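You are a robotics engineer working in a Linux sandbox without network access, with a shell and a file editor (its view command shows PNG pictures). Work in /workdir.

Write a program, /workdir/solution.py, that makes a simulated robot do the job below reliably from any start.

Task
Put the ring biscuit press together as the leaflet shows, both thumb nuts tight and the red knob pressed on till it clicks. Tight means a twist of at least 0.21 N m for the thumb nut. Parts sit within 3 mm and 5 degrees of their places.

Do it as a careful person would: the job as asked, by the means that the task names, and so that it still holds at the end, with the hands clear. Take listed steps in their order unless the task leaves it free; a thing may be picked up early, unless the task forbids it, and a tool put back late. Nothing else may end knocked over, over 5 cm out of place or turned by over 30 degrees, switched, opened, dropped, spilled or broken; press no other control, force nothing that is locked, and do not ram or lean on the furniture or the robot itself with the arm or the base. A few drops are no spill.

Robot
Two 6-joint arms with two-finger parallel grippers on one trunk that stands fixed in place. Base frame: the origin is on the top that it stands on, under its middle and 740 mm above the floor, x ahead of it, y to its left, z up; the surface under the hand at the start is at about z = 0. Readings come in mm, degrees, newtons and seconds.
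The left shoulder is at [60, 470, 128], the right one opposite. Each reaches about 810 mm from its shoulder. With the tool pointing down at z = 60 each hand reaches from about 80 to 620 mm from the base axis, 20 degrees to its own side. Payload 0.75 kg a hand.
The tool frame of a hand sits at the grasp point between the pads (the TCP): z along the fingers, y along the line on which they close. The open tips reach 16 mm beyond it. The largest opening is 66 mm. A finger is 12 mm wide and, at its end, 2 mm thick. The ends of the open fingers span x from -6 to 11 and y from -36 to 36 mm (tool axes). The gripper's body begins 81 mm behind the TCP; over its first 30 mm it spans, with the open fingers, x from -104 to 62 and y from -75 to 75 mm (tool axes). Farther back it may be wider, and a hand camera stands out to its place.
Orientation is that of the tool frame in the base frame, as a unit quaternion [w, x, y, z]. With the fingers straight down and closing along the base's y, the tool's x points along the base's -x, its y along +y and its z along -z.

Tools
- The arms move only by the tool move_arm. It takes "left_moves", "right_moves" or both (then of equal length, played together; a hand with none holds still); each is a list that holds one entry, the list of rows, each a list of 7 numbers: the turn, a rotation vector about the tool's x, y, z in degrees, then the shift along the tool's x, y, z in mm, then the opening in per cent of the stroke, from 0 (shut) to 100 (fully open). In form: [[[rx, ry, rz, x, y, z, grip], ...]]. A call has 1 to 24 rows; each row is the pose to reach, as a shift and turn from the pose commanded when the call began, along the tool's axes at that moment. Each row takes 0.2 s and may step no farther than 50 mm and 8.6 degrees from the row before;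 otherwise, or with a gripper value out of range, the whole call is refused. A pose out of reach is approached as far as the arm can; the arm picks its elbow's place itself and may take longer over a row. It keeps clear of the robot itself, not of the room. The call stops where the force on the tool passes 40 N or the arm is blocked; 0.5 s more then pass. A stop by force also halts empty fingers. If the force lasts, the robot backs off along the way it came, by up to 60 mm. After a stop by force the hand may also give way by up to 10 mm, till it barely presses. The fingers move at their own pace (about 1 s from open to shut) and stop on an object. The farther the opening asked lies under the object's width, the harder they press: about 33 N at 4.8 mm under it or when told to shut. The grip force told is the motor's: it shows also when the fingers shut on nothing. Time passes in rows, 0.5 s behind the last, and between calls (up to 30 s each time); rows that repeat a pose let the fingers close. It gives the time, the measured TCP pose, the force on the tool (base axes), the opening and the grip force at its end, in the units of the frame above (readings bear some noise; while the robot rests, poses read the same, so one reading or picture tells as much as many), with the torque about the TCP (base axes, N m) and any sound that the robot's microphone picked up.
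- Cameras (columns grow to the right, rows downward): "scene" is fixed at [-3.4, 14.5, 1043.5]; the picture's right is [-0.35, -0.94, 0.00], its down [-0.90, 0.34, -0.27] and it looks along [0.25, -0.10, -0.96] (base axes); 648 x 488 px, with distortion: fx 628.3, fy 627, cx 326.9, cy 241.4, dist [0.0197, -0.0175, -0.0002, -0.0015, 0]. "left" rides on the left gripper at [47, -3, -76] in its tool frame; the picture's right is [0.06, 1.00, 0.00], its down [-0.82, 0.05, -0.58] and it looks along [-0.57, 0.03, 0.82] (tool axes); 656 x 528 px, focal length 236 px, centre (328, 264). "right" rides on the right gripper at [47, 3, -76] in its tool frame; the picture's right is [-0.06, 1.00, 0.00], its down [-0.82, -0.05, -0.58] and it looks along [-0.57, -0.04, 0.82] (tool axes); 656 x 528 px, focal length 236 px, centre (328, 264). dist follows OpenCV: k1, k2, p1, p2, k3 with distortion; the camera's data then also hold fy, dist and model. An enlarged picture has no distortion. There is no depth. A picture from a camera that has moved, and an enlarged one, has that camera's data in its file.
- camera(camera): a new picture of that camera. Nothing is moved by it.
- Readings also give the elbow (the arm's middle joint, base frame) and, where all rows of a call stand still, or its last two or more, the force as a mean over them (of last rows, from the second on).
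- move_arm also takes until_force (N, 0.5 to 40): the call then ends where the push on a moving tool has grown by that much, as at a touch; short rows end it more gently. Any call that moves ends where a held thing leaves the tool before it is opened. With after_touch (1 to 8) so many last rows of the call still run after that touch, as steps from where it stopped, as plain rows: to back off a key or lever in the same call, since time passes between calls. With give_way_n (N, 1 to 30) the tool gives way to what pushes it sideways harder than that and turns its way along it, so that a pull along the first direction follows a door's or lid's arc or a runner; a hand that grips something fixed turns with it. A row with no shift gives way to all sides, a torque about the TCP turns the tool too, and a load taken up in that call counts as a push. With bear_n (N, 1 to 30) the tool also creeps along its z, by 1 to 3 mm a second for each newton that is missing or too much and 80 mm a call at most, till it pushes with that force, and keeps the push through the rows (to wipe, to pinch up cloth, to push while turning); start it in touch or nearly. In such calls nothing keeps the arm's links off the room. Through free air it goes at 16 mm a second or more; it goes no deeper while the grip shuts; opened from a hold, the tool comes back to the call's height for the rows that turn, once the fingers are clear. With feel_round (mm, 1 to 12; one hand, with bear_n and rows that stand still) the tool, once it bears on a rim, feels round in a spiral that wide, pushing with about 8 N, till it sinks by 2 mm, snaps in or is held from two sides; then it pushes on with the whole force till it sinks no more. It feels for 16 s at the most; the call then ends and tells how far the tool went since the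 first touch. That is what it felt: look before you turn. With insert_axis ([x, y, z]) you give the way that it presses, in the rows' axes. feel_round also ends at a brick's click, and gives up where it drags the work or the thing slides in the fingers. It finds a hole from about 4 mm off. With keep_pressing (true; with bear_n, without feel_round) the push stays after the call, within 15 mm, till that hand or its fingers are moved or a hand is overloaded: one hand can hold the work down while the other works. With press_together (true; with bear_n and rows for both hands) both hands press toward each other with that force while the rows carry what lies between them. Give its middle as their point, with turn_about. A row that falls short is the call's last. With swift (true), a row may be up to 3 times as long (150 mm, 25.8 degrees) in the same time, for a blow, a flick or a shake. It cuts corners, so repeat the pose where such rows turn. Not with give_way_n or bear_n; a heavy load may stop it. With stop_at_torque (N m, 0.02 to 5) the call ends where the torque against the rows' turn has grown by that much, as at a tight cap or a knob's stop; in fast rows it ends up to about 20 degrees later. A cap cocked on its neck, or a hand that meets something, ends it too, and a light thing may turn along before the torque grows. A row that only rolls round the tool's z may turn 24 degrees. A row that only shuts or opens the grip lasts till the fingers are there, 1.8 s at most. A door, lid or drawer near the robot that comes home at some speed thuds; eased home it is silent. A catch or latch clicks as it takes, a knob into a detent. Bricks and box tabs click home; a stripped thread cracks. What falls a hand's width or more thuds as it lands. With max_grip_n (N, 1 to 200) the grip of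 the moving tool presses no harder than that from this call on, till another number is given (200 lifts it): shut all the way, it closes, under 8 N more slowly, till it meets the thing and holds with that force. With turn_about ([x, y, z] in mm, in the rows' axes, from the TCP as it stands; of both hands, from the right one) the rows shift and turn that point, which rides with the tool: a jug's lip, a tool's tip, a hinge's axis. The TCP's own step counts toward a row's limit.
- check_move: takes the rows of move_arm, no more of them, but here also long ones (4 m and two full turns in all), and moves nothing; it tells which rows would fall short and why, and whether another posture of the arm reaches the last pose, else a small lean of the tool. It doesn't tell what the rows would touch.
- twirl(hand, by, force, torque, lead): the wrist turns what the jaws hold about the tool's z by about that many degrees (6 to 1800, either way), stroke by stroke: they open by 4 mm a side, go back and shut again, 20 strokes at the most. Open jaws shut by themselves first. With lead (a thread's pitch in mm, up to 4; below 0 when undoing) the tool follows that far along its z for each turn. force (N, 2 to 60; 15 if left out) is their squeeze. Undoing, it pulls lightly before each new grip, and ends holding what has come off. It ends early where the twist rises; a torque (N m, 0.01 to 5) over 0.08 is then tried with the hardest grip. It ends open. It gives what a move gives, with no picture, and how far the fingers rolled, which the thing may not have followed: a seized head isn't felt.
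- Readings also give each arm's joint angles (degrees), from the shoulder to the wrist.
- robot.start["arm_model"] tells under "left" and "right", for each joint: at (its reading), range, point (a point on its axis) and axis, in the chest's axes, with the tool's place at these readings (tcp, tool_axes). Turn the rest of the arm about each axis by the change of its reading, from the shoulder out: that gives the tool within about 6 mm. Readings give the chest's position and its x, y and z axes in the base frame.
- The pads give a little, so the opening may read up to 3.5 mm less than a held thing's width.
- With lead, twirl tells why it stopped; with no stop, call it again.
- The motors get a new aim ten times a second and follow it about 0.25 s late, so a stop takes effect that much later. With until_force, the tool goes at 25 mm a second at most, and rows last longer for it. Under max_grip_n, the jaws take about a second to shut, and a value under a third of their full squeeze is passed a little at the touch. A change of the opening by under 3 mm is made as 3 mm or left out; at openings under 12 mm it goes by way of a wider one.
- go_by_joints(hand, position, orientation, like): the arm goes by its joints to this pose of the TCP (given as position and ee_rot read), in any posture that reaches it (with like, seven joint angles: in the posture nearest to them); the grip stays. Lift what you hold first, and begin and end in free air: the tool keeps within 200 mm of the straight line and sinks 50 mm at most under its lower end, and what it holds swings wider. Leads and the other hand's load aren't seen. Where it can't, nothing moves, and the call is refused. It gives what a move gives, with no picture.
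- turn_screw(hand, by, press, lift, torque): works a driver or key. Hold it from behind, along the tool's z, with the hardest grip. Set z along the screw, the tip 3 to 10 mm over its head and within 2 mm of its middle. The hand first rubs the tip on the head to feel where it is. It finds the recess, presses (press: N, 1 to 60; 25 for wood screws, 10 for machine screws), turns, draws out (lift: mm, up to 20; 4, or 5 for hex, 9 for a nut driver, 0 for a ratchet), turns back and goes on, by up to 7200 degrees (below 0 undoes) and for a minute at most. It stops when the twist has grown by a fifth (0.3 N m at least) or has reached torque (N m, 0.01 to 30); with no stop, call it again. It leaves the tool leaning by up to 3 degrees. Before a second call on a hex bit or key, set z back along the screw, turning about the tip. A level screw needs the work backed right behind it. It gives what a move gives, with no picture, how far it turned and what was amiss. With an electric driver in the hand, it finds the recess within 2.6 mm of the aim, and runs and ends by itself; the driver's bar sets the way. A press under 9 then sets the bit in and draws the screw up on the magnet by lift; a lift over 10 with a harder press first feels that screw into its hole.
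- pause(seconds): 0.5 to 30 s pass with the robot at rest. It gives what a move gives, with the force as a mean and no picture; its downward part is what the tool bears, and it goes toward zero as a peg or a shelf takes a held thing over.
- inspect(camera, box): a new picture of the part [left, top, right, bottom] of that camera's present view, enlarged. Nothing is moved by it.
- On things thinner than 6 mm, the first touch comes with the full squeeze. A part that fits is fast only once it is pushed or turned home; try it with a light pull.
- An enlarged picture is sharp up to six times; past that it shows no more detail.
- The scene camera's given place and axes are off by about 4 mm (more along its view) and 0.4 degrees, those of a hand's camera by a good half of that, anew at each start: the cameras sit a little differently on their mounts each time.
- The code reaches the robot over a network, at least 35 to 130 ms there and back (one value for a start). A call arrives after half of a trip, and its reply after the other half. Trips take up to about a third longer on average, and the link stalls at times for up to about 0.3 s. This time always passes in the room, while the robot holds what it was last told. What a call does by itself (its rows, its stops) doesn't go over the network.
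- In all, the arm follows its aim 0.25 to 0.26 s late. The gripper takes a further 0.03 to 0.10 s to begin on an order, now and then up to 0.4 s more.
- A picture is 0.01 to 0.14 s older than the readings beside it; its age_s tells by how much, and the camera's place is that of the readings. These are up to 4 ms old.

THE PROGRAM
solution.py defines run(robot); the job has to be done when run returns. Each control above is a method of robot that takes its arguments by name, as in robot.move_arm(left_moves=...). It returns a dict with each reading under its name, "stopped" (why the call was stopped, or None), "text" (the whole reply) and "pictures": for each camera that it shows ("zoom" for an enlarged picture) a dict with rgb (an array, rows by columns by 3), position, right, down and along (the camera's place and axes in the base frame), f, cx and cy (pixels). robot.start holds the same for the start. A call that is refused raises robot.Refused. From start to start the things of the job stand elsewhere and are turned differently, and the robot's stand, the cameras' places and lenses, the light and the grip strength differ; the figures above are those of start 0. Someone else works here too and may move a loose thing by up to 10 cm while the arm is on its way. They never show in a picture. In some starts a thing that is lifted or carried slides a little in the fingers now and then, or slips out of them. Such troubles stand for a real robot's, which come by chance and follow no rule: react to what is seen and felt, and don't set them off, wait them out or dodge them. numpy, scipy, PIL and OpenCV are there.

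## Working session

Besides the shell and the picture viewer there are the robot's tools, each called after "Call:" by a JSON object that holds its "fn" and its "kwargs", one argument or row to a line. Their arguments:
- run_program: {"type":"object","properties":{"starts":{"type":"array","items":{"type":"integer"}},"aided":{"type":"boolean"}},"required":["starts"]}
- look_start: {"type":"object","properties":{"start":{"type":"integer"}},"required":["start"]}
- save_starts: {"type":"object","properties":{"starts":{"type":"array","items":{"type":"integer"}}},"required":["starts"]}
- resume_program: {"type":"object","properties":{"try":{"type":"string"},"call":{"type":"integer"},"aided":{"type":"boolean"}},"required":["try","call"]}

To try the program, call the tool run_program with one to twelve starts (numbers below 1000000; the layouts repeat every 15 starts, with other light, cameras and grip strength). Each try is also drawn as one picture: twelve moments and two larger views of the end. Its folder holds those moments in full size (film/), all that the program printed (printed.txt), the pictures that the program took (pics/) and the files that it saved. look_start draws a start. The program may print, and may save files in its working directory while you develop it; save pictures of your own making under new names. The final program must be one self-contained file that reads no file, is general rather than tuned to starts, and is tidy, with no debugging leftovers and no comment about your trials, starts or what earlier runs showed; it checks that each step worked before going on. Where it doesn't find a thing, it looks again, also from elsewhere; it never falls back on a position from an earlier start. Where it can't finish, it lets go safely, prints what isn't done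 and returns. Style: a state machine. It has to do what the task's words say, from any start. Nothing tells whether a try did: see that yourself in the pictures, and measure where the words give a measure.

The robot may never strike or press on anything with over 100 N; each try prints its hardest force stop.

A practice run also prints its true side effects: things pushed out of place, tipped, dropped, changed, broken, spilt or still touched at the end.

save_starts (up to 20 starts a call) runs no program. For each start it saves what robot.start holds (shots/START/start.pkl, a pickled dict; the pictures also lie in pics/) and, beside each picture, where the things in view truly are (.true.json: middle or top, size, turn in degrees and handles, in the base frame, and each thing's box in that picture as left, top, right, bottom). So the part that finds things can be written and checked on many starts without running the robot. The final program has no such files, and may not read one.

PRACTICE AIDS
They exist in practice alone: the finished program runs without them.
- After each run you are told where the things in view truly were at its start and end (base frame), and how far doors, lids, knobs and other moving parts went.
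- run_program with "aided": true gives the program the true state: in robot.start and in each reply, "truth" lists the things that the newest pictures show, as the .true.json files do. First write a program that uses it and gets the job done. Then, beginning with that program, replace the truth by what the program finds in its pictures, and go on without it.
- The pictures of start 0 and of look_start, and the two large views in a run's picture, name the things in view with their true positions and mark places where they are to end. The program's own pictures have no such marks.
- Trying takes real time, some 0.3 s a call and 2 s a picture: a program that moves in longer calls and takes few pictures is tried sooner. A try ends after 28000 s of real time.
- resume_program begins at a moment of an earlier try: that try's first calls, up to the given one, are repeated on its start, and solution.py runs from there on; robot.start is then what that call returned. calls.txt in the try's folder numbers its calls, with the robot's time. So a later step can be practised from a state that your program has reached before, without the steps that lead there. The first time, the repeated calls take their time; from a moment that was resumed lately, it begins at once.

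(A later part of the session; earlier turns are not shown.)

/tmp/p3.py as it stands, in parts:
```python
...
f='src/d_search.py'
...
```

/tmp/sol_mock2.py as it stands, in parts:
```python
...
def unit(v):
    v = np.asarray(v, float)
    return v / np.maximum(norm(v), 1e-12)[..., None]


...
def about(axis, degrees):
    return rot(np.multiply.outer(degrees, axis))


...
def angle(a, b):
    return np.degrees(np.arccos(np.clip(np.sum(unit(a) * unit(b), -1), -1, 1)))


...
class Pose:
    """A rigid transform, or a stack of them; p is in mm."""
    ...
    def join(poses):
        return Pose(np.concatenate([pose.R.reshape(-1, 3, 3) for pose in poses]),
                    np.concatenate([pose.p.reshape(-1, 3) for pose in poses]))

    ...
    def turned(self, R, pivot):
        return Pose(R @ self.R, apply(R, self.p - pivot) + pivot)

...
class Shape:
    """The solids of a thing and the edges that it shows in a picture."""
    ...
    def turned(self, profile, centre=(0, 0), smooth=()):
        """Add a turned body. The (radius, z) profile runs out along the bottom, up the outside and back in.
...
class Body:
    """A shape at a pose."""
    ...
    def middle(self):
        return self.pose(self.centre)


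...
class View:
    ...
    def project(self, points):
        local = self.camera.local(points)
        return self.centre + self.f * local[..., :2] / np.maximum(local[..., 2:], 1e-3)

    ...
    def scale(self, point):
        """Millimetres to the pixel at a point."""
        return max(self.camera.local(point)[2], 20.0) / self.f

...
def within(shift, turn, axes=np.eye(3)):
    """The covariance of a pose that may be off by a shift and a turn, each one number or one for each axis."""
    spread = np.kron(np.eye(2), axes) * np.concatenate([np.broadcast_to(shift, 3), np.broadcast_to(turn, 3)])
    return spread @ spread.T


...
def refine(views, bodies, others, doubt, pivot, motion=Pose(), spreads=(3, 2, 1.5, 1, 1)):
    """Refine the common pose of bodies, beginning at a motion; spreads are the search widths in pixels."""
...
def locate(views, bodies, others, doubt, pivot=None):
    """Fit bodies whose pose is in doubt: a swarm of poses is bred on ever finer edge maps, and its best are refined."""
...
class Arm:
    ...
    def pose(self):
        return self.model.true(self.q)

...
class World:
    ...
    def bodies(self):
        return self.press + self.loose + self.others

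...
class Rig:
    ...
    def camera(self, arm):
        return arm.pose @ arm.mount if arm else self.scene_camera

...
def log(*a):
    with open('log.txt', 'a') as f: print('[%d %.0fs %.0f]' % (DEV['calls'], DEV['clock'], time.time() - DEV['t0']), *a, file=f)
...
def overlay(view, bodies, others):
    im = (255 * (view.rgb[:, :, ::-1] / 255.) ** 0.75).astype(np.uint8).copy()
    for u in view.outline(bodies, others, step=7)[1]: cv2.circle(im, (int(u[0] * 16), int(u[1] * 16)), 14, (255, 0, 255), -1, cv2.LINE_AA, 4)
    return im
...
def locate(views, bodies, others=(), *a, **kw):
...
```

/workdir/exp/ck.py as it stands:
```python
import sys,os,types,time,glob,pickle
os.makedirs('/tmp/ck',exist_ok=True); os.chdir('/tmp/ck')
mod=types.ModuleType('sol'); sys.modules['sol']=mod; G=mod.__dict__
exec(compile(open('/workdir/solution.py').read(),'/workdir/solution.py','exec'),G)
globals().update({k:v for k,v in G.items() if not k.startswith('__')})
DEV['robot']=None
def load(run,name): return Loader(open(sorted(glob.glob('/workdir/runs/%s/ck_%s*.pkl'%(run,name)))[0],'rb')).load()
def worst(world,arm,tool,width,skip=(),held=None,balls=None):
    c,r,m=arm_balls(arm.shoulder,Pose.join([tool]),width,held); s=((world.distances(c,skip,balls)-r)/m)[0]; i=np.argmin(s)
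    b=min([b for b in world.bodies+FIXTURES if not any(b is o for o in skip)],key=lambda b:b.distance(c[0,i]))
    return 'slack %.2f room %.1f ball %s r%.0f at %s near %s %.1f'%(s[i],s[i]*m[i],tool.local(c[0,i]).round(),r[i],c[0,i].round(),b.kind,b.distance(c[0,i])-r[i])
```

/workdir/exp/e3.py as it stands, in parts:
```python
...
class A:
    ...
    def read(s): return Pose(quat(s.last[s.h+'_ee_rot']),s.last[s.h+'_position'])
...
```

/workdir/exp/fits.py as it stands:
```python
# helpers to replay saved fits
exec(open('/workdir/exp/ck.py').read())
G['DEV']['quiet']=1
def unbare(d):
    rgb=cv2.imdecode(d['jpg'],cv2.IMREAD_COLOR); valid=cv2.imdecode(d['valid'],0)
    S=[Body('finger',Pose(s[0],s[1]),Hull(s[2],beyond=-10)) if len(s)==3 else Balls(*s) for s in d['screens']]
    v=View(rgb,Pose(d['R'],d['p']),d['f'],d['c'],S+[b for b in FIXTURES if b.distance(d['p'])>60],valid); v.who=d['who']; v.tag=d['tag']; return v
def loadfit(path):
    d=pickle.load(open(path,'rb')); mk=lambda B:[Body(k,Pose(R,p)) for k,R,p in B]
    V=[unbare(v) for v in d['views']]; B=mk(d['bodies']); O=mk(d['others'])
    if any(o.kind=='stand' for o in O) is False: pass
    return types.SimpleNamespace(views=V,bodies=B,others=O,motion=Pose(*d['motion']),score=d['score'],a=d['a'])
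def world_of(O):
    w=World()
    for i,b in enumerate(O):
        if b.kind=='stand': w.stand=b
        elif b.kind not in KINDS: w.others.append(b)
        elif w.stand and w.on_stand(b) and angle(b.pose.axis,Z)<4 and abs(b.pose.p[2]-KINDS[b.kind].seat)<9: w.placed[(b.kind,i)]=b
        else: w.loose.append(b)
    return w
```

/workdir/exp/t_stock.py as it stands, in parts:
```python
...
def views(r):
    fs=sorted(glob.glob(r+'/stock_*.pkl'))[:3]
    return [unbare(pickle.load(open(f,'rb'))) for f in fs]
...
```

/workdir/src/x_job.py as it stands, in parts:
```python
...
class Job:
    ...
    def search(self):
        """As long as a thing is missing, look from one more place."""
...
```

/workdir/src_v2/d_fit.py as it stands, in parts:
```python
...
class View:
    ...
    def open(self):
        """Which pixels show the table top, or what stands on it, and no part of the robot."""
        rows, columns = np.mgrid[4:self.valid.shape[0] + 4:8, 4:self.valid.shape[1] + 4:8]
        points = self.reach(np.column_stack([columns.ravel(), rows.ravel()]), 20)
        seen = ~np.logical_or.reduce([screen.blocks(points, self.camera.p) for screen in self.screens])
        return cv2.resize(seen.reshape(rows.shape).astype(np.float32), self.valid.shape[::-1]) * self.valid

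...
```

```bash
cd /workdir && export OMP_NUM_THREADS=1 OPENBLAS_NUM_THREADS=1 && cat > exp/margins.py <<'E'
import re,glob,collections,numpy as np,sys
S=collections.defaultdict(lambda: collections.defaultdict(float))
for d in sum([glob.glob(a) for a in sys.argv[1:]],[]):
    for l in open(d+'/log.txt'):
        m=re.search(r'fit (f\d+)_(inspect_part|check_hold|align|verify|check_nut|put_down)_(\w+) .*score ([\d.]+) n (\d+)',l)
        if m: 
            k=(d.split('/')[-1],m[1]); S[(m[2],m[3])][k]=max(S[(m[2],m[3])][k],float(m[4]))
for k in sorted(S):
    v=sorted(S[k].items(),key=lambda kv:kv[1]); a=np.array([x[1] for x in v])
    print('%-13s %-8s n %3d med %.2f'%(*k,len(a),np.median(a)),' '.join('%.2f(%s/%s)'%(s,n[0][9:],n[1]) for n,s in v[:5]))
E
python exp/margins.py 'runs/033_start*' 'runs/024_start*'
```

```text
align         barrel   n  24 med 0.69 0.59(64/f038) 0.61(129/f043) 0.61(105/f039) 0.63(103/f047) 0.63(106/f037)
align         bridge   n  22 med 0.70 0.59(61/f072) 0.61(108/f069) 0.61(62/f067) 0.63(103/f075) 0.63(113/f065)
align         cup      n  26 med 0.66 0.58(70/f043) 0.59(62/f023) 0.60(70/f041) 0.61(104/f023) 0.61(106/f023)
align         die      n  22 med 0.69 0.61(108/f032) 0.63(62/f030) 0.64(70/f050) 0.65(105/f032) 0.66(106/f030)
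align         dish     n  21 med 0.81 0.61(70/f025) 0.71(70/f027) 0.72(108/f007) 0.73(104/f007) 0.75(106/f007)
align         knob     n  20 med 0.59 0.53(106/f099) 0.55(104/f096) 0.56(108/f097) 0.56(102/f093) 0.56(123/f101)
align         nut      n  44 med 0.79 0.67(64/f075) 0.68(102/f083) 0.69(129/f085) 0.70(114/f073) 0.71(103/f092)
align         plunger  n  20 med 0.69 0.62(70/f064) 0.63(104/f044) 0.65(103/f054) 0.65(106/f045) 0.66(123/f053)
align         sleeve   n  60 med 0.74 0.57(61/f054) 0.59(61/f056) 0.60(106/f056) 0.61(61/f058) 0.62(105/f053)
align         stand    n 586 med 0.71 0.00(102/f065) 0.00(113/f042) 0.00(113/f065) 0.00(109/f071) 0.00(106/f045)
align         yoke     n  34 med 0.65 0.53(103/f020) 0.53(103/f022) 0.54(103/f024) 0.55(113/f014) 0.57(68/f014)
check_hold    barrel   n  20 med 0.75 0.64(108/f038) 0.66(70/f056) 0.67(62/f036) 0.69(107/f038) 0.69(104/f036)
check_hold    bridge   n  20 med 0.84 0.72(61/f071) 0.76(103/f074) 0.80(129/f076) 0.80(105/f070) 0.80(106/f069)
check_hold    cup      n  20 med 0.73 0.58(64/f022) 0.59(61/f022) 0.69(129/f022) 0.69(62/f022) 0.70(114/f023)
check_hold    die      n  20 med 0.65 0.59(70/f049) 0.61(129/f033) 0.61(105/f031) 0.61(104/f029) 0.63(103/f037)
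check_hold    dish     n  26 med 0.75 0.56(70/f013) 0.62(73/f011) 0.67(106/f006) 0.67(73/f022) 0.68(105/f010)
check_hold    knob     n  22 med 0.61 0.38(104/f095) 0.40(123/f100) 0.45(108/f096) 0.48(63/f095) 0.54(62/f094)
check_hold    nut      n  41 med 0.62 0.42(70/f105) 0.53(68/f077) 0.56(113/f073) 0.56(73/f091) 0.57(129/f095)
check_hold    plunger  n  22 med 0.76 0.61(70/f063) 0.63(106/f044) 0.67(68/f047) 0.68(61/f046) 0.69(113/f041)
check_hold    sleeve   n  41 med 0.83 0.78(108/f052) 0.79(129/f056) 0.79(109/f063) 0.80(105/f052) 0.80(105/f063)
check_hold    yoke     n  20 med 0.73 0.65(61/f013) 0.69(107/f013) 0.69(106/f013) 0.69(62/f013) 0.70(105/f017)
check_nut     nut      n  40 med 0.70 0.63(70/f101) 0.64(104/f081) 0.65(106/f084) 0.65(61/f084) 0.66(123/f086)
check_nut     stand    n  80 med 0.71 0.49(104/f092) 0.50(105/f084) 0.53(105/f096) 0.53(70/f116) 0.54(60/f095)
inspect_part  barrel   n  22 med 0.69 0.41(64/f036) 0.43(109/f039) 0.52(109/f038) 0.54(64/f035) 0.62(62/f035)
inspect_part  bridge   n  22 med 0.82 0.17(107/f066) 0.21(107/f065) 0.65(129/f075) 0.66(105/f069) 0.70(60/f070)
inspect_part  cup      n  22 med 0.69 0.04(123/f025) 0.61(104/f021) 0.61(106/f021) 0.62(62/f021) 0.64(123/f026)
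inspect_part  die      n  21 med 0.65 0.55(70/f048) 0.57(123/f035) 0.59(129/f032) 0.59(73/f042) 0.61(103/f036)
inspect_part  dish     n  37 med 0.72 0.20(70/f016) 0.23(73/f010) 0.24(73/f014) 0.35(109/f005) 0.48(70/f012)
inspect_part  knob     n  29 med 0.56 0.26(62/f098) 0.37(104/f094) 0.42(108/f094) 0.42(62/f092) 0.43(108/f095)
inspect_part  nut      n  45 med 0.60 0.29(102/f081) 0.32(129/f094) 0.44(70/f104) 0.51(103/f090) 0.54(73/f090)
inspect_part  plunger  n  25 med 0.78 0.31(60/f006) 0.42(106/f043) 0.59(70/f062) 0.62(106/f042) 0.64(61/f045)
inspect_part  sleeve   n  41 med 0.86 0.82(105/f062) 0.83(129/f068) 0.83(68/f053) 0.84(129/f055) 0.84(123/f058)
inspect_part  yoke     n  20 med 0.81 0.67(70/f032) 0.74(105/f016) 0.76(104/f012) 0.76(61/f012) 0.79(114/f013)
put_down      dish     n   6 med 0.76 0.68(70/f010) 0.72(73/f007) 0.73(70/f021) 0.78(73/f012) 0.78(70/f014)
put_down      knob     n   2 med 0.43 0.41(62/f095) 0.45(107/f103)
put_down      nut      n   1 med 0.42 0.42(70/f106)
put_down      plunger  n   2 med 0.86 0.85(60/f008) 0.87(105/f007)
put_down      sleeve   n   1 med 0.98 0.98(106/f052)
verify        barrel   n  20 med 0.65 0.55(61/f041) 0.60(70/f059) 0.61(123/f048) 0.62(113/f037) 0.63(106/f039)
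verify        bridge   n  20 med 0.74 0.69(106/f072) 0.69(64/f070) 0.70(62/f069) 0.71(104/f069) 0.71(70/f091)
verify        cup      n  20 med 0.71 0.66(108/f027) 0.66(106/f025) 0.66(70/f045) 0.67(105/f027) 0.67(61/f027)
verify        die      n  20 med 0.66 0.61(123/f041) 0.61(70/f052) 0.61(62/f032) 0.62(114/f033) 0.63(107/f034)
verify        dish     n  20 med 0.83 0.75(105/f013) 0.75(61/f009) 0.77(104/f009) 0.77(106/f009) 0.78(70/f029)
verify        knob     n  20 med 0.59 0.54(113/f096) 0.57(61/f101) 0.58(108/f099) 0.58(103/f105) 0.58(64/f098)
verify        nut      n  40 med 0.75 0.60(114/f075) 0.60(64/f077) 0.61(129/f087) 0.63(105/f092) 0.65(106/f081)
verify        plunger  n  20 med 0.72 0.63(103/f056) 0.63(106/f047) 0.67(104/f046) 0.67(73/f060) 0.69(129/f052)
verify        sleeve   n  40 med 0.76 0.62(61/f060) 0.65(106/f065) 0.66(103/f063) 0.66(106/f058) 0.68(108/f064)
verify        stand    n 480 med 0.71 0.54(129/f065) 0.55(105/f103) 0.55(106/f047) 0.56(105/f093) 0.56(103/f034)
verify        yoke     n  20 med 0.81 0.76(104/f018) 0.76(106/f018) 0.77(70/f036) 0.78(129/f018) 0.78(114/f019)
```

```bash
cd /workdir && cat src/d_search.py
```

```text
# ---------------------------------------------------------------- finding things

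PAINTS = {'stand': 'green', 'leaflet': 'print', 'board': 'blue', 'knob': 'red', 'cup': 'brass', 'yoke': 'white',
          'bridge': 'green', 'dish': 'white', 'plunger': 'white', 'sleeve': 'black', 'die': 'black', 'nut': 'brass',
          'barrel': 'steel'}
PAINTED_UP_TO = {'stand': 19, 'plunger': 15}
TABLE_LOW, TABLE_HIGH = np.array([-10, -600]), np.array([760, 640])


def evenly(rows, count):
    return rows[np.linspace(0, len(rows) - 1, count).astype(int)]


def on_table(points):
    return np.all((points[:, :2] > TABLE_LOW) & (points[:, :2] < TABLE_HIGH), 1)


def mean_at(paint, u, v):
    return cv2.remap(paint, u, v, cv2.INTER_NEAREST, borderValue=0.2).mean(1)


class Sketch:
    """The points by which a thing is known: within its coloured part, on its edges and just outside its outline.
    The barrel mirrors what is round it, so it is known by its bright rim."""

    def __init__(self, kind):
        self.kind, self.body = kind, Body(kind, Pose())
        self.turned = kind in KINDS and not KINDS[kind].plate
        shape, self.top = self.body.shape, PAINTED_UP_TO.get(kind, np.inf)
        points = np.random.default_rng(0).uniform(shape.low, shape.high, (20000, 3))
        points = points[shape.distance(points) < -0.6]
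        self.weight, self.inner = points.mean(0), points[points[:, 2] < self.top][:28]
        if kind == 'barrel':
            self.inner[:20] = 19.1 * level(np.arange(20) * 18) + 87.5 * Z
        rims = np.vstack([shape.edges(eye, self.body.radius / 4)[0] for eye in 900 * unit([[1, 1, 1], [-1, -1, -1]])])
        self.rims = rims[np.unique(np.argmax(rims @ unit(np.random.default_rng(0).normal(size=(120, 3))).T, 0))]
        if kind in KINDS and KINDS[kind].plate:
            self.rims = box(np.linspace(shape.low[0], shape.high[0], 11), *zip(shape.low[1:], shape.high[1:]))

    @lru_cache(None)
    def seen_from(self, polar, azimuth):
        """Edge points, points a step along the edge from them and points outside; and the edges' length in radii."""
        shape = self.body.shape
        eye = self.body.centre + about(Z, azimuth) @ about(Y, polar) @ Z * max(400, 3 * self.body.radius)
        points, tangents, outs = shape.edges(eye, self.body.radius / 20)
        shown = np.flatnonzero(~shape.blocks(points + 0.25 * outs, eye - points))
        outer = (points + outs * (3 + self.body.radius / 25))[points[:, 2] <= self.top]
        outer = outer[~shape.blocks(np.tile(eye, (len(outer), 1)), 2 * (outer - eye))]
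        chosen = evenly(shown, 64)
        return np.vstack([points[chosen], (points + 0.3 * tangents)[chosen], evenly(outer, 24)]), len(shown) / 20

    def marks(self, view, poses):
        """Columns and rows of those points for each pose, and the edges' lengths."""
        eyes = poses.inv()(view.camera.p) - self.body.centre
        azimuths, step = heading(eyes), 6 if self.turned else 15
        if self.turned:
            poses, azimuths = poses @ Pose(about(Z, azimuths)), 0 * azimuths
        keys = angle(eyes, Z) // step * 1000 + (azimuths + 7.5) % 360 // 15
        u, v = np.zeros((2, len(poses), 152), np.float32)
        lengths = np.zeros(len(poses))
        for key in np.unique(keys):
            group = keys == key
            points, lengths[group] = self.seen_from((key // 1000 + 0.5) * step, key % 1000 * 15)
            u[group], v[group] = view.cast(poses[group], points)
        return u, v, lengths

    def likeness(self, view, paint, poses, blur):
        """How well each pose fits a picture, with blur mm of leeway at the edges."""
        u, v, lengths = self.marks(view, poses)
        bins = bins_of(v[:, :64] - v[:, 64:128], u[:, 64:128] - u[:, :64])
        edges = view.response(u[:, :64], v[:, :64], bins, blur / view.scale(np.median(poses.p, 0))).mean(1)
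        colour = mean_at(paint, *view.cast(poses, self.inner)) - 0.7 * mean_at(paint, u[:, 128:], v[:, 128:])
        return (edges - 0.15) * (lengths / 10) ** 0.3 + colour * 0.5

    def rotations(self, random, count):
        """Ways in which the thing may stand or lie. The leaflet faces the robot."""
        tilts, span = np.zeros(count), 50 if self.kind == 'leaflet' else 180
        if self.turned:
            tilts = random.choice([0, 180, 90], count, p=[0.7, 0.1, 0.2])
            tilts = np.where(random.random(count) < 0.5, tilts, random.uniform(0, 125, count))
        elif self.kind in KINDS:
            tilts = random.uniform(0, 35, count) * (random.random(count) < 0.2)
        roll = random.choice([0, 0, 0, 90], count) * (self.kind == 'bridge')
        return about(Z, random.uniform(-span, span, count)) @ about(Y, tilts) @ about(X, roll)

    def sown(self, random, eye, sights, count):
        """Random poses on the table, each with a coloured point on one of some lines of sight."""
        sights, R = sights[random.integers(len(sights), size=count)], self.rotations(random, count)
        marks = apply(R, self.inner[random.integers(len(self.inner), size=count)])
        heights = marks[:, 2] - (R[:, 2] @ self.rims.T).min(1) + 4
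        return Pose(R, eye + sights * ((heights - eye[2]) / sights[:, 2])[:, None] - marks)

    def rested(self, poses, world):
        """The poses raised or lowered till the thing lies on what is under it, and how likely it is to stay so.
        The dish is too squat to stay on its side."""
        rims = (poses.R.reshape(-1, 3) @ self.rims.T).reshape(len(poses), 3, -1) + poses.p[..., None]
        gaps = rims[:, 2] - (world.ground(rims[:, 0], rims[:, 1]) if self.kind in KINDS else 0)
        lowest = gaps.min(1, keepdims=True)
        touching = gaps < lowest + 2 + self.body.radius / 25
        for leaflet in [body for body in world.others if body.kind == 'leaflet']:
            near = leaflet.distance(poses.p) < 2 * self.body.radius
            touching[near] |= np.abs(leaflet.distance(rims[near].swapaxes(1, 2) - lowest[near, None] * Z)) < 9
        levers = rims[:, :2] - poses(self.weight)[:, :2, None]
        overhang = np.max([np.where(touching, way[0] * levers[:, 0] + way[1] * levers[:, 1], 99).min(1)
                           for way in level(TURNS[::3])], 0)
        upright = np.abs(poses.axis[:, 2]) if self.kind in ('barrel', 'sleeve') else poses.axis[:, 2]
        odds = 0.55 + 0.35 * ramp(overhang, 16, 1) + 0.1 * ramp(upright, 0.97, 0.995)
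        return poses.shifted(-lowest * Z), odds * np.where((np.abs(upright) < 0.85) & (self.kind == 'dish'), 0.75, 1)


sketch_of = lru_cache(None)(Sketch)


class Find:
    """A thing as fitted in a picture. quality tells how well it fits there; gain also counts how much it explains,
    and how likely it is to lie so. A part that is up on the press is seen against the press, and may lie any way.
    A plunger whose head is hidden is judged by its rod."""

    def __init__(self, view, body, world, fit):
        body, fit = right_way_up(view, body.moved(fit.motion), world, fit)
        self.body, self.view, sketch, poses = body, view, sketch_of(body.kind), Pose.join([body.pose])
        seen = sketch.inner[~view.hidden(body.pose(sketch.inner), world.bodies)]
        self.quality = self.gain = 0.0
        if fit.count and (len(seen) > 4 or body.kind == 'plunger'):
            rested, odds = sketch.rested(poses, world)
            aloft = body.kind in KINDS and body.pose.p[2] > rested.p[0, 2] + 15 and world.on_stand(body)
            paint = view.paint(PAINTS[body.kind], world.loose if aloft else world.bodies)
            u, v, lengths = sketch.marks(view, poses)
            shown = ramp(fit.count * max(5 * view.scale(body.middle), 0.5) / (lengths[0] * body.radius), 0, 0.7)
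            inside = mean_at(paint, *view.cast(poses, seen))[0] if len(seen) > 4 else 0.5
            outside = mean_at(paint, u[:, 128:], v[:, 128:])[0]
            self.quality = fit.score * fit.count / (fit.count + 6) * ramp(inside, 0.1, 0.7) * shown ** 0.5
            self.quality *= plainness(view, body, world) if body.kind == 'barrel' else 1 - 0.8 * outside * (not aloft)
            behind, eye = view.reach(view.project(body.pose(sketch.inner)), 0), view.camera.p
            printed = sum(other.blocks(behind, eye).mean() for other in world.others if other.kind == 'leaflet')
            chance = (0.28 + 0.1 * printed if body.kind in KINDS else 0.15) * shown
            self.gain = max((self.quality * max(odds[0], aloft) - chance) * fit.count ** 0.4, -1.2)

    def grounded(self, world):
        """The body slid along the line of sight: a part till it is not sunk, another thing till it stands level."""
        body, sight = self.body, self.view.camera.p - self.body.middle
        if body.kind in KINDS:
            return body.at(body.pose.shifted(sight / sight[2] * sunk(body, world)))
        pivot = body.pose(Z * PAINTED_UP_TO.get(body.kind, body.centre[2]))
        pose = body.pose.turned(swing(body.pose.axis, Z), pivot)
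        return body.at(pose.shifted(-sight / sight[2] * pose.p[2]))


def right_way_up(view, part, world, fit):
    """A fitted part and its fit; or the part turned over, if that accounts for clearly more edges in the picture."""
    if part.kind in KINDS and KINDS[part.kind].mirror:
        over = part.at(part.pose @ Pose().turned(about(Y, 180), KINDS[part.kind].mirror * Z))
        other = refine([view], [over], world.bodies, within(1.5, 3), over.middle)
        if (other.score - 0.2) * other.count > (fit.score - 0.2) * fit.count + 4.5:
            return over.moved(other.motion), other
    return part, fit


def plainness(view, barrel, world):
    """How evenly coloured a barrel is along its length, as a true one is and a patterned cloth is not."""
    around = level(heading(barrel.pose.local(view.camera.p)) + np.arange(-40, 41, 20))
    points = barrel.pose((20.5 * around[:, None] + np.outer(np.arange(9, 80, 10), Z)).reshape(-1, 3))
    shown = ~view.hidden(points, world.bodies).reshape(len(around), -1)
    tones = cv2.remap(view.tone, np.float32(view.project(points)).reshape(len(around), -1, 2), None, cv2.INTER_NEAREST)
    jumps = norm(np.diff(tones * TONE_STEP, axis=1))[shown[:, 1:] & shown[:, :-1]]
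    return ramp(np.median(jumps), 0.3, 0.13) if len(jumps) else 0.5


def resting(part, world):
    """The pose of a part when it is raised or lowered onto what is under it."""
    return sketch_of(part.kind).rested(Pose.join([part.pose]), world)[0][0]


def sunk(part, world):
    """How far a part seems to lie in what is under it."""
    return max(resting(part, world).p[2] - part.pose.p[2], 0)


def seeds_of(view, contrast, kind, others, near, reach, random):
    """Lines of sight, each 1 mm down, to pixels that stand out by a thing's colour."""
    weights = np.maximum(contrast[::2, ::2], 0).ravel().astype(float) ** 3 + 1e-9
    rows, columns = np.divmod(random.choice(len(weights), 12000, p=weights / weights.sum()), contrast[0, ::2].size)
    points = view.reach(2.0 * np.column_stack([columns, rows]), 20)
    rays = (points - view.camera.p) / (view.camera.p[2] - 20)
    keep = on_table(points) & (contrast[2 * rows, 2 * columns] > 0.1) & (view.camera.local(points)[:, 2] < 2.2 * view.f)
    if near is not None:
        keep &= norm(np.cross(unit(rays), near - view.camera.p)) < reach + Body(kind, Pose()).radius
    lifted = points - rays * (75 if kind == 'barrel' else 0) * (random.random((len(rays), 1)) < 0.5)
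    return rays[keep][~view.hidden(lifted[keep], others)]


def leaders(order, places, axes):
    """The first few in an order that differ in place or axis, at most five for one place."""
    chosen, crowd = [], np.zeros(len(places))
    while len(order) and len(chosen) < 36:
        chosen.append(order[0])
        near = norm(places[order] - places[order[0]]) < 1
        crowd[order[near]] += 1
        order = order[~(near & (norm(axes[order] - axes[order[0]]) < 1)) & (crowd[order] < 5)]
    return np.array(chosen)


def clash(body, other):
    """Whether one body lies deep in another."""
    if norm(body.middle - other.middle) > body.radius + other.radius or other.kind in ('board', 'peg'):
        return False
    sketch = sketch_of(body.kind)
    return np.mean(other.distance(body.pose(sketch.inner)) < 0.5) > 0.2 \
        or other.distance(body.pose(sketch.rims)).min() < -4 - other.radius / 25


def candidates(view, kind, world, near, reach):
    """Poses of a thing that fit a picture: a swarm is sown on pixels of its colour and bred."""
    sketch, random, count = sketch_of(kind), np.random.default_rng(0), 24000
    paint = view.paint(PAINTS[kind], world.bodies)
    span = int(2 * sketch.body.radius / view.scale(300 * X if near is None else near)) | 1
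    contrast = paint - 0.8 * cv2.blur(paint, (span, span)) * (kind in KINDS)
    rays = seeds_of(view, contrast, kind, world.bodies, near, reach, random)
    if len(rays) < 5:
        return []
    swarm = sketch.sown(random, view.camera.p, rays, count)
    swarm = swarm[np.argsort(0.3 * random.random(count) - mean_at(contrast, *view.cast(swarm, sketch.inner)))[:7000]]
    for blur in np.geomspace(3 + sketch.body.radius / 15, max(0.8, 1.4 * view.scale(np.median(swarm.p, 0))), 7):
        swarm, odds = sketch.rested(swarm, world)
        middles = swarm(sketch.body.centre)
        scores = sketch.likeness(view, paint, swarm, blur) + 0.5 * odds + on_table(middles)
        scores -= 0 if near is None else norm(middles - near) > reach
        best = leaders(np.argsort(-scores)[:3000], middles / (8 + sketch.body.radius / 3), swarm.axis / 0.35)
        elders, parents = swarm[best], best[(len(best) * random.random(1800) ** 2).astype(int)]
        sizes = blur * random.choice([0.4, 1, 2], (len(parents), 1))
        turns = random.normal(size=(len(parents), 3)) * np.degrees(sizes / sketch.body.radius)
        turns[:, :2] *= (random.random((len(parents), 1)) < 0.6) * (1 if sketch.turned else 0.3 * (kind in KINDS))
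        young = swarm[parents].turned(rot(turns), middles[parents])
        swarm = Pose.join([elders, young.shifted(random.normal(size=turns.shape) * sizes * 0.6)])
        if blur > 2.5 and sketch.turned:
            spots = elders(sketch.inner).reshape(-1, 3)
            swarm = Pose.join([swarm, sketch.sown(random, view.camera.p, spots - view.camera.p, 2500)])
    bodies, others = (Body(kind, elders[i]) for i in range(len(elders))), world.bodies + FIXTURES * (kind in KINDS)
    return list(islice((body for body in bodies if not any(clash(body, other) for other in others)), 7))


def weigh(views, body, world, doubt, first=None):
    """Fit a body in each picture, or in each but that of a first Find. Gives the best Find, with the gain of all."""
    finds = [first if first and view is first.view
             else Find(view, body, world, locate([view], [body], world.bodies, doubt)) for view in views]
    best, total = max(finds, key=lambda each: each.gain), sum(each.gain for each in finds)
    best.gain = total * 0.4 ** sum(alike(best.body, ghost, 25, 30) for ghost in world.ghosts if ghost.kind == body.kind)
    return best


def find(views, kind, world, near=None, reach=np.inf):
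    """Search pictures for a thing that the world doesn't hold yet, within reach of a point. What is found in one
    picture is tried in the others. Gives a Find, or None."""
    doubt, finds = within((4, 4, 3), 5 if kind in KINDS else (0.4, 0.4, 3)), []
    for view in views:
        fits = [(body, refine([view], [body], world.bodies, doubt, body.middle, spreads=(2.5, 1.5, 1)))
                for body in candidates(view, kind, world, near, reach)]
        found = sorted((Find(view, body, world, fit) for body, fit in fits), key=lambda each: -each.gain)
        for first in found[:3]:
            if first.gain > 0 and not any(alike(first.body, each.body) for each in finds):
                finds.append(weigh(views, first.body, world, doubt, first))
    return max((each for each in finds if each.gain > 0), key=lambda each: each.gain, default=None)


def alike(body, other, shift=6, tilt=8):
    return norm(body.middle - other.middle) < shift and angle(body.pose.axis, twin(other, body).axis) < tilt


def twin(part, like):
    """Of the poses in which a part looks the same, the one that is turned least from that of another."""
    kind, turns = KINDS.get(part.kind), [0 * Z]
    if kind and kind.reversible:
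        turns += [180 * X, 180 * Y, 180 * Z]
    poses = part.pose @ Pose().turned(rot(turns), part.centre)
    return poses[np.argmin(poses.gap(like.pose)[1])]
```

```bash
cd /workdir && export OMP_NUM_THREADS=1 OPENBLAS_NUM_THREADS=1 && cat > exp/t_dims.py <<'E'
exec(open('/workdir/exp/fits.py').read())
import glob
def gather(kind,pats,least=0.36):
    F=[]
    for n in sorted(sum([glob.glob('/workdir/runs/%s_%s.pkl'%(p,kind)) for p in pats],[])):
        f=loadfit(n)
        if f.score<least: continue
        f.pose=f.motion@f.bodies[0].pose; f.n=n; F.append(f)
    print(len(F)); return F
def descend(kind,F,shape,names,p,steps):
    def ev(p,keep=False):
        S=shape(*p); out=[]
        for f in F:
            b=Body(kind,f.pose,S)
            fit=refine(f.views,[b],f.others,within(2,3),b.middle,spreads=(3,2,1.5,1) if keep else (1.5,1))
            out.append(fit.score)
            if keep: f.pose=fit.motion@f.pose
        return np.array(out)
    p=np.array(p,float); print(np.array([f.score for f in F])); b=ev(p,True); print(b,b.mean())
    for step in steps:
        cur=ev(p,True).mean(); cur=ev(p).mean()
        for i in range(len(p)):
            for sg in (1,-1):
                moved=False
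                while True:
                    q=p.copy(); q[i]+=sg*step
                    try: s=ev(q).mean()
                    except Exception: break
                    if s>cur+0.0005: p,cur,moved=q,s,True
                    else: break
                if moved: break
        print(step,' '.join('%s=%.2f'%a for a in zip(names.split(),p)),'%.3f'%cur,flush=True)
    print(ev(p,True)); print([round(float(angle(f.pose.axis,Z))) for f in F]); return p
E
cat > exp/t_knob2.py <<'E'
exec(open('/workdir/exp/t_dims.py').read())
F=gather('knob',['0[23][34]_start*/f*inspect_part'])
def shape(rh,zj,rr,z1,z2,r3,z3,r4,z4,rb,ch):
    return Shape().turned([(rb,ch),(rb+ch,0),(rh,0),(rh,zj),(rr,z1),(rr,z2),(r3,z3),(r4,z4),(0,max(32,z4+.01)),(0,12),(rb,12)],smooth=(5,6,7))
descend('knob',F,shape,'rh zj rr z1 z2 r3 z3 r4 z4 rb ch',[14,11.8,21,16,24.5,18.3,27.4,10,31.3,5.2,1],(0.3,0.2,0.1,0.1))
E
python exp/t_knob2.py > knob2.txt 2>&1 &
cat > exp/t_nut0.py <<'E'
exec(open('/workdir/exp/t_dims.py').read())
F=gather('nut',['0[23][34]_start*/f*inspect_part'])
F.sort(key=lambda f:f.score); F=F[:6]+F[20:22]
ims=[]
for f in F:
    v=f.views[0]; b=f.bodies[0].moved(f.motion)
    raw=(255*(v.rgb[:,:,::-1]/255.)**0.75).astype(np.uint8)
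    c=v.project(b.middle[None])[0].astype(int); r=int(20/v.scale(b.middle))
    def crop(im):
        im=cv2.copyMakeBorder(im,r,r,r,r,cv2.BORDER_CONSTANT); return cv2.resize(im[c[1]:c[1]+2*r,c[0]:c[0]+2*r],(360,360),interpolation=cv2.INTER_CUBIC)
    ims.append(np.vstack([crop(raw),crop(overlay(v,[b],f.others))])); print(f.n,f.score,angle(b.pose.axis,Z),v.scale(b.middle))
cv2.imwrite('/workdir/nut0.png',np.vstack([np.hstack(ims[:4]),np.hstack(ims[4:])]))
E
python exp/t_nut0.py; wait; cat knob2.txt
```

```text
61
/workdir/runs/023_start55/f082_inspect_part_nut.pkl 0.396904562936304 85.24967775809444 0.10352551323886325
/workdir/runs/024_start70/f104_inspect_part_nut.pkl 0.4437295365457319 85.44756319427327 0.10283361311951657
/workdir/runs/033_start103/f090_inspect_part_nut.pkl 0.5131081894379451 0.6188571993199987 0.12606823356085026
/workdir/runs/023_start45/f078_inspect_part_nut.pkl 0.5160588685787024 1.1666042084084982 0.11393540084251642
/workdir/runs/024_start73/f090_inspect_part_nut.pkl 0.5359851054329728 1.0448965404467971 0.12634819382499715
/workdir/runs/023_start48/f072_inspect_part_nut.pkl 0.5436535646760016 0.9983150117399671 0.12666082982002994
/workdir/runs/023_start38/f090_inspect_part_nut.pkl 0.5799245708546449 37.491489497857366 0.11220395579703388
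/workdir/runs/033_start109/f076_inspect_part_nut.pkl 0.5800421242266462 38.24873729119757 0.10243062959848122
40
[0.68 0.57 0.47 0.46 0.47 0.45 0.44 0.5  0.65 0.68 0.59 0.6  0.66 0.7  0.42 0.44 0.55 0.46 0.56 0.47 0.7  0.64 0.61 0.68 0.57 0.53 0.37 0.72 0.69 0.47 0.46 0.6  0.42 0.43 0.56 0.55 0.65 0.65 0.44
 0.63]
[0.78 0.64 0.78 0.77 0.66 0.78 0.77 0.59 0.76 0.79 0.69 0.7  0.8  0.78 0.7  0.72 0.76 0.78 0.64 0.58 0.82 0.75 0.74 0.81 0.68 0.67 0.76 0.82 0.77 0.76 0.75 0.83 0.74 0.75 0.66 0.66 0.73 0.81 0.78
 0.76] 0.738014115247011
0.3 rh=14.00 zj=11.80 rr=21.00 z1=16.00 z2=24.50 r3=18.60 z3=27.40 r4=10.00 z4=31.30 rb=5.20 ch=1.30 0.749
0.2 rh=14.00 zj=11.80 rr=21.00 z1=16.00 z2=24.50 r3=18.80 z3=27.20 r4=10.00 z4=31.30 rb=5.20 ch=1.30 0.759
0.1 rh=14.00 zj=11.80 rr=21.00 z1=16.00 z2=24.50 r3=19.00 z3=27.10 r4=10.00 z4=31.30 rb=5.20 ch=1.20 0.766
0.1 rh=14.00 zj=11.80 rr=21.00 z1=16.00 z2=24.40 r3=19.20 z3=27.00 r4=10.00 z4=31.30 rb=5.20 ch=1.20 0.771
[0.84 0.72 0.81 0.8  0.69 0.78 0.79 0.67 0.86 0.81 0.77 0.76 0.82 0.76 0.73 0.74 0.77 0.8  0.68 0.7  0.86 0.78 0.79 0.85 0.73 0.71 0.77 0.81 0.75 0.79 0.79 0.84 0.75 0.75 0.71 0.71 0.8  0.8  0.78
 0.81]
[0, 0, 180, 180, 99, 66, 66, 19, 0, 0, 0, 0, 1, 2, 180, 179, 98, 66, 19, 19, 0, 0, 0, 0, 0, 0, 98, 3, 3, 180, 180, 99, 66, 66, 19, 19, 0, 0, 66, 0]
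```

View /workdir/nut0.png

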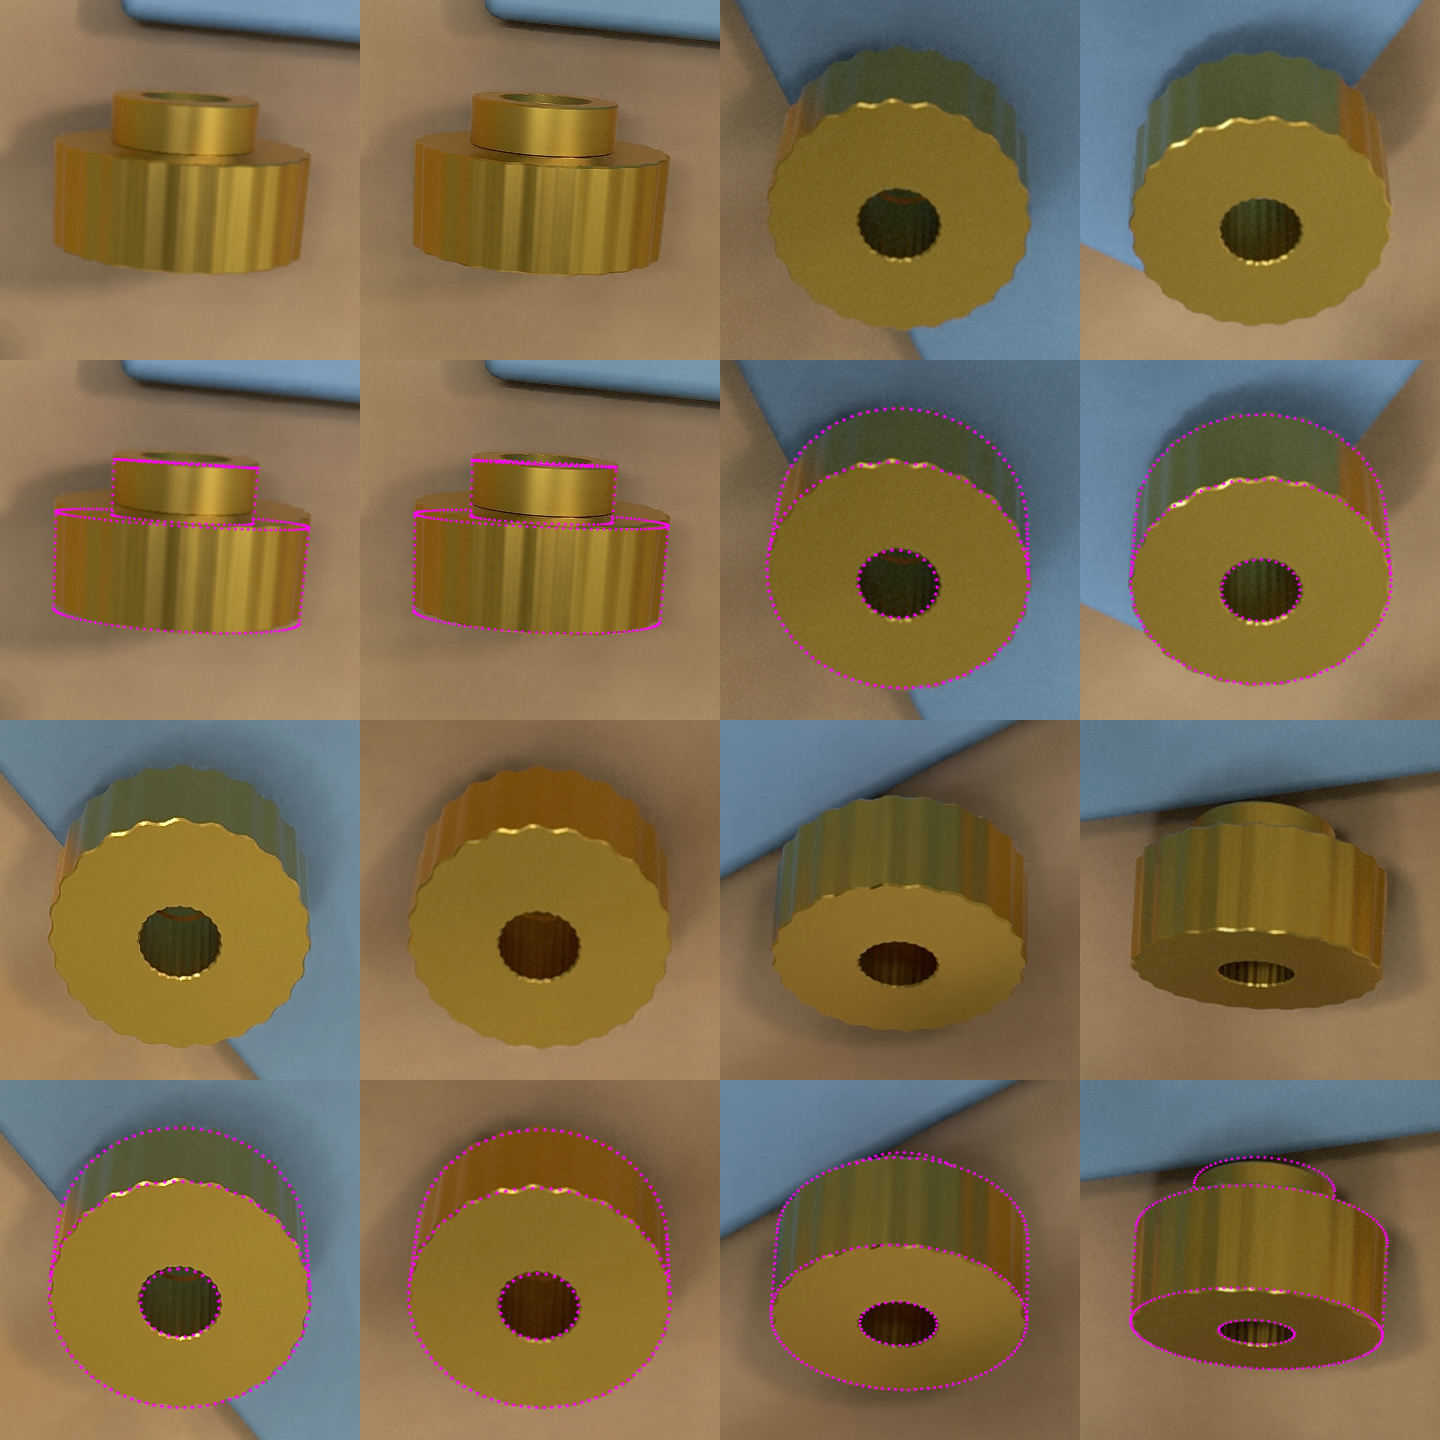

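```bash
cd /workdir && export OMP_NUM_THREADS=1 OPENBLAS_NUM_THREADS=1 && cat > exp/t_nut1.py <<'E'
exec(open('/workdir/exp/t_dims.py').read())
ims=[]
for n in ['023_start55/f082_inspect_part','024_start70/f104_inspect_part','024_start70/f105_check_hold','024_start70/f106_put_down']:
    f=loadfit('/workdir/runs/%s_nut.pkl'%n); v=f.views[0]; b=f.bodies[0].moved(f.motion)
    print(n,f.score,angle(f.bodies[0].pose.axis,Z),angle(b.pose.axis,Z),b.middle)
    ax=unit(np.cross(b.pose.axis,v.camera.p-b.middle)); best=None
    for t in range(-20,21,4):
        c=b.moved(Pose().turned(about(ax,t),b.middle))
        fit=locate([v],[c],f.others,within(1,2)); c=c.moved(fit.motion)
        print('  ',t,'%.2f %d'%(fit.score,fit.count),'tilt %.1f'%angle(c.pose.axis,Z),c.middle)
        if best is None or fit.worth>best[0]: best=(fit.worth,c)
    b=best[1]
    c=v.project(b.middle[None])[0].astype(int); r=int(20/v.scale(b.middle))
    def crop(im):
        im=cv2.copyMakeBorder(im,r,r,r,r,cv2.BORDER_CONSTANT); return cv2.resize(im[c[1]:c[1]+2*r,c[0]:c[0]+2*r],(400,400),interpolation=cv2.INTER_CUBIC)
    ims.append(crop(overlay(v,[b],f.others)))
cv2.imwrite('/workdir/nut1.png',np.hstack(ims))
E
python exp/t_nut1.py; grep -n -A14 "f104_inspect_part_nut" runs/024_start70/log.txt | cut -c1-220
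```

```text
023_start55/f082_inspect_part 0.396904562936304 90.83335885360701 85.24967775809444 [407.59 221.64  14.16]
   -20 0.22 499 tilt 107.0 [408.8  221.63  14.17]
   -16 0.33 481 tilt 91.0 [406.86 221.67  13.98]
   -12 0.42 481 tilt 89.9 [406.91 221.68  13.86]
   -8 0.44 481 tilt 89.5 [406.9  221.68  13.9 ]
   -4 0.44 481 tilt 89.2 [406.9  221.68  13.91]
   0 0.42 482 tilt 84.8 [407.62 221.64  14.4 ]
   4 0.40 481 tilt 85.4 [407.51 221.64  14.18]
   8 0.32 396 tilt 77.3 [409.39 221.55  14.53]
   12 0.32 396 tilt 77.2 [409.4  221.55  14.51]
   16 0.26 390 tilt 68.5 [407.51 221.72  13.87]
   20 0.26 388 tilt 66.4 [407.18 221.59  13.64]
024_start70/f104_inspect_part 0.4437295365457319 91.63038432569354 85.44756319427327 [400.22 228.21  15.3 ]
   -20 0.24 506 tilt 107.2 [401.51 228.2   15.24]
   -16 0.45 485 tilt 90.0 [399.74 228.2   14.96]
   -12 0.46 486 tilt 89.8 [399.75 228.21  14.95]
   -8 0.46 484 tilt 89.6 [399.76 228.21  14.81]
   -4 0.48 484 tilt 88.9 [399.73 228.22  14.82]
   0 0.47 487 tilt 85.4 [400.26 228.2   15.19]
   4 0.46 487 tilt 85.2 [400.24 228.2   15.35]
   8 0.34 401 tilt 77.2 [402.14 228.15  15.58]
   12 0.27 399 tilt 74.7 [401.56 228.16  15.45]
   16 0.26 396 tilt 69.4 [400.39 228.22  15.36]
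   20 0.27 392 tilt 67.7 [400.2  228.29  14.75]
024_start70/f105_check_hold 0.2644778262303155 139.4348657862199 139.04897427585013 [403.59 229.31  60.06]
   -20 0.21 398 tilt 159.3 [403.41 229.24  60.04]
   -16 0.23 384 tilt 153.2 [404.76 229.48  60.6 ]
   -12 0.24 383 tilt 151.5 [404.63 229.45  60.65]
   -8 0.26 380 tilt 146.0 [404.42 229.19  59.88]
   -4 0.26 382 tilt 141.3 [403.94 229.14  59.75]
   0 0.27 386 tilt 139.0 [403.57 229.78  60.17]
   4 0.25 389 tilt 137.6 [403.28 229.16  60.49]
   8 0.24 381 tilt 130.9 [404.1  229.34  60.41]
   12 0.24 374 tilt 127.4 [404.37 229.34  60.57]
   16 0.21 364 tilt 124.2 [404.42 229.65  61.28]
   20 0.22 368 tilt 123.6 [404.14 229.53  61.81]
024_start70/f106_put_down 0.28200801397145087 135.42204664600231 137.09469844589572 [167.4  180.07  55.54]
   -20 0.19 415 tilt 159.0 [167.28 180.86  55.47]
   -16 0.21 381 tilt 151.5 [168.03 178.99  56.02]
   -12 0.22 384 tilt 149.1 [168.15 179.29  56.52]
   -8 0.24 381 tilt 144.2 [167.59 179.33  55.69]
   -4 0.25 382 tilt 138.5 [167.38 179.81  55.23]
   0 0.28 385 tilt 137.0 [167.31 180.08  55.64]
   4 0.26 388 tilt 135.8 [167.29 180.28  55.87]
   8 0.25 377 tilt 129.2 [168.46 179.64  55.61]
   12 0.24 375 tilt 125.8 [167.55 179.21  56.12]
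   16 0.24 365 tilt 122.8 [167.56 179.03  56.57]
   20 0.25 362 tilt 118.2 [168.23 178.99  56.74]
847:[491 1054s 2295]   fit f104_inspect_part_nut ['left'] score 0.44 n 475 shift [ 1.04 -0.91  0.92] turn [-0.13 -6.18  0.77] sd [0.05 0.04 0.35 4.98 0.19 0.44]
848-[491 1054s 2295]   weigh nut [400. 228.  15.] tilt 85 q 0.44 g 1.3
849-[491 1054s 2297]   find nut nut [401. 228.  14.] tilt 84 q 0.63 g 1.7 left
850-[491 1054s 2297] STATE grasp ('nut', 1)
851-[492 1057s 2300]    move l 2 to [405.49 228.16  40.58] err [-0.72  0.42 -3.05] [ 0.05  0.21 -0.03] F [ 5.8 -3.9  0. ] w 43.3
852-[493 1058s 2302]    move l 3 to [404.36 228.16  18.61] err [-0.05  0.45  3.03] [ 0.05  0.1  -0.03] F [ 1.3 -1.2  2.8] w 43.3
853-[494 1059s 2303]    move l 1 to [404.21 228.16  15.62] err [0.87 0.16 0.69] [ 0.05  0.1  -0.03] F [ 1.  -0.1  2.2] w 43.3
854-[495 1060s 2304] STATE lift ('nut', 1)
855-[496 1062s 2308]    move l 7 to [404.99 228.61  65.38] err [-0.41  0.25 -3.53] [ 0.1   0.21 -0.23] F [-1.   0.  -4.4] w 26.2
856-[496 1062s 2308] STATE check_hold ('nut', 1)
857-[497 1062s 2310]   fit f105_check_hold_nut ['left'] score 0.41 n 403 shift [-2.41  0.02  0.36] turn [ 0.07  1.56 -0.57] sd [0.09 0.07 0.25 4.99 0.32 0.41]
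858-[497 1062s 2310]   fit f105_check_hold_nut ['left'] score 0.41 n 401 shift [-2.24  0.15  7.15] turn [0.   1.46 0.29] sd [0.1  0.05 0.25 3.   0.27 0.34]
859-[497 1062s 2311]   fit f105_check_hold_nut ['left'] score 0.42 n 349 shift [-0.44  0.33 11.34] turn [ 0.08  0.98 -1.  ] sd [0.1  0.08 0.27 2.99 0.3  0.41]
860-[497 1062s 2311]   fit f105_check_hold_nut ['left'] score 0.39 n 346 shift [2.63 1.7  7.68] turn [0.11 6.19 2.19] sd [0.15 0.06 0.42 3.   0.34 0.36]
861-[497 1062s 2312]   fit f105_check_hold_nut ['left'] score 0.33 n 210 shift [-2.09  0.7  -7.38] turn [ -1.05 -20.89  -1.72] sd [0.21 0.12 0.54 3.77 0.6  1.49]
```

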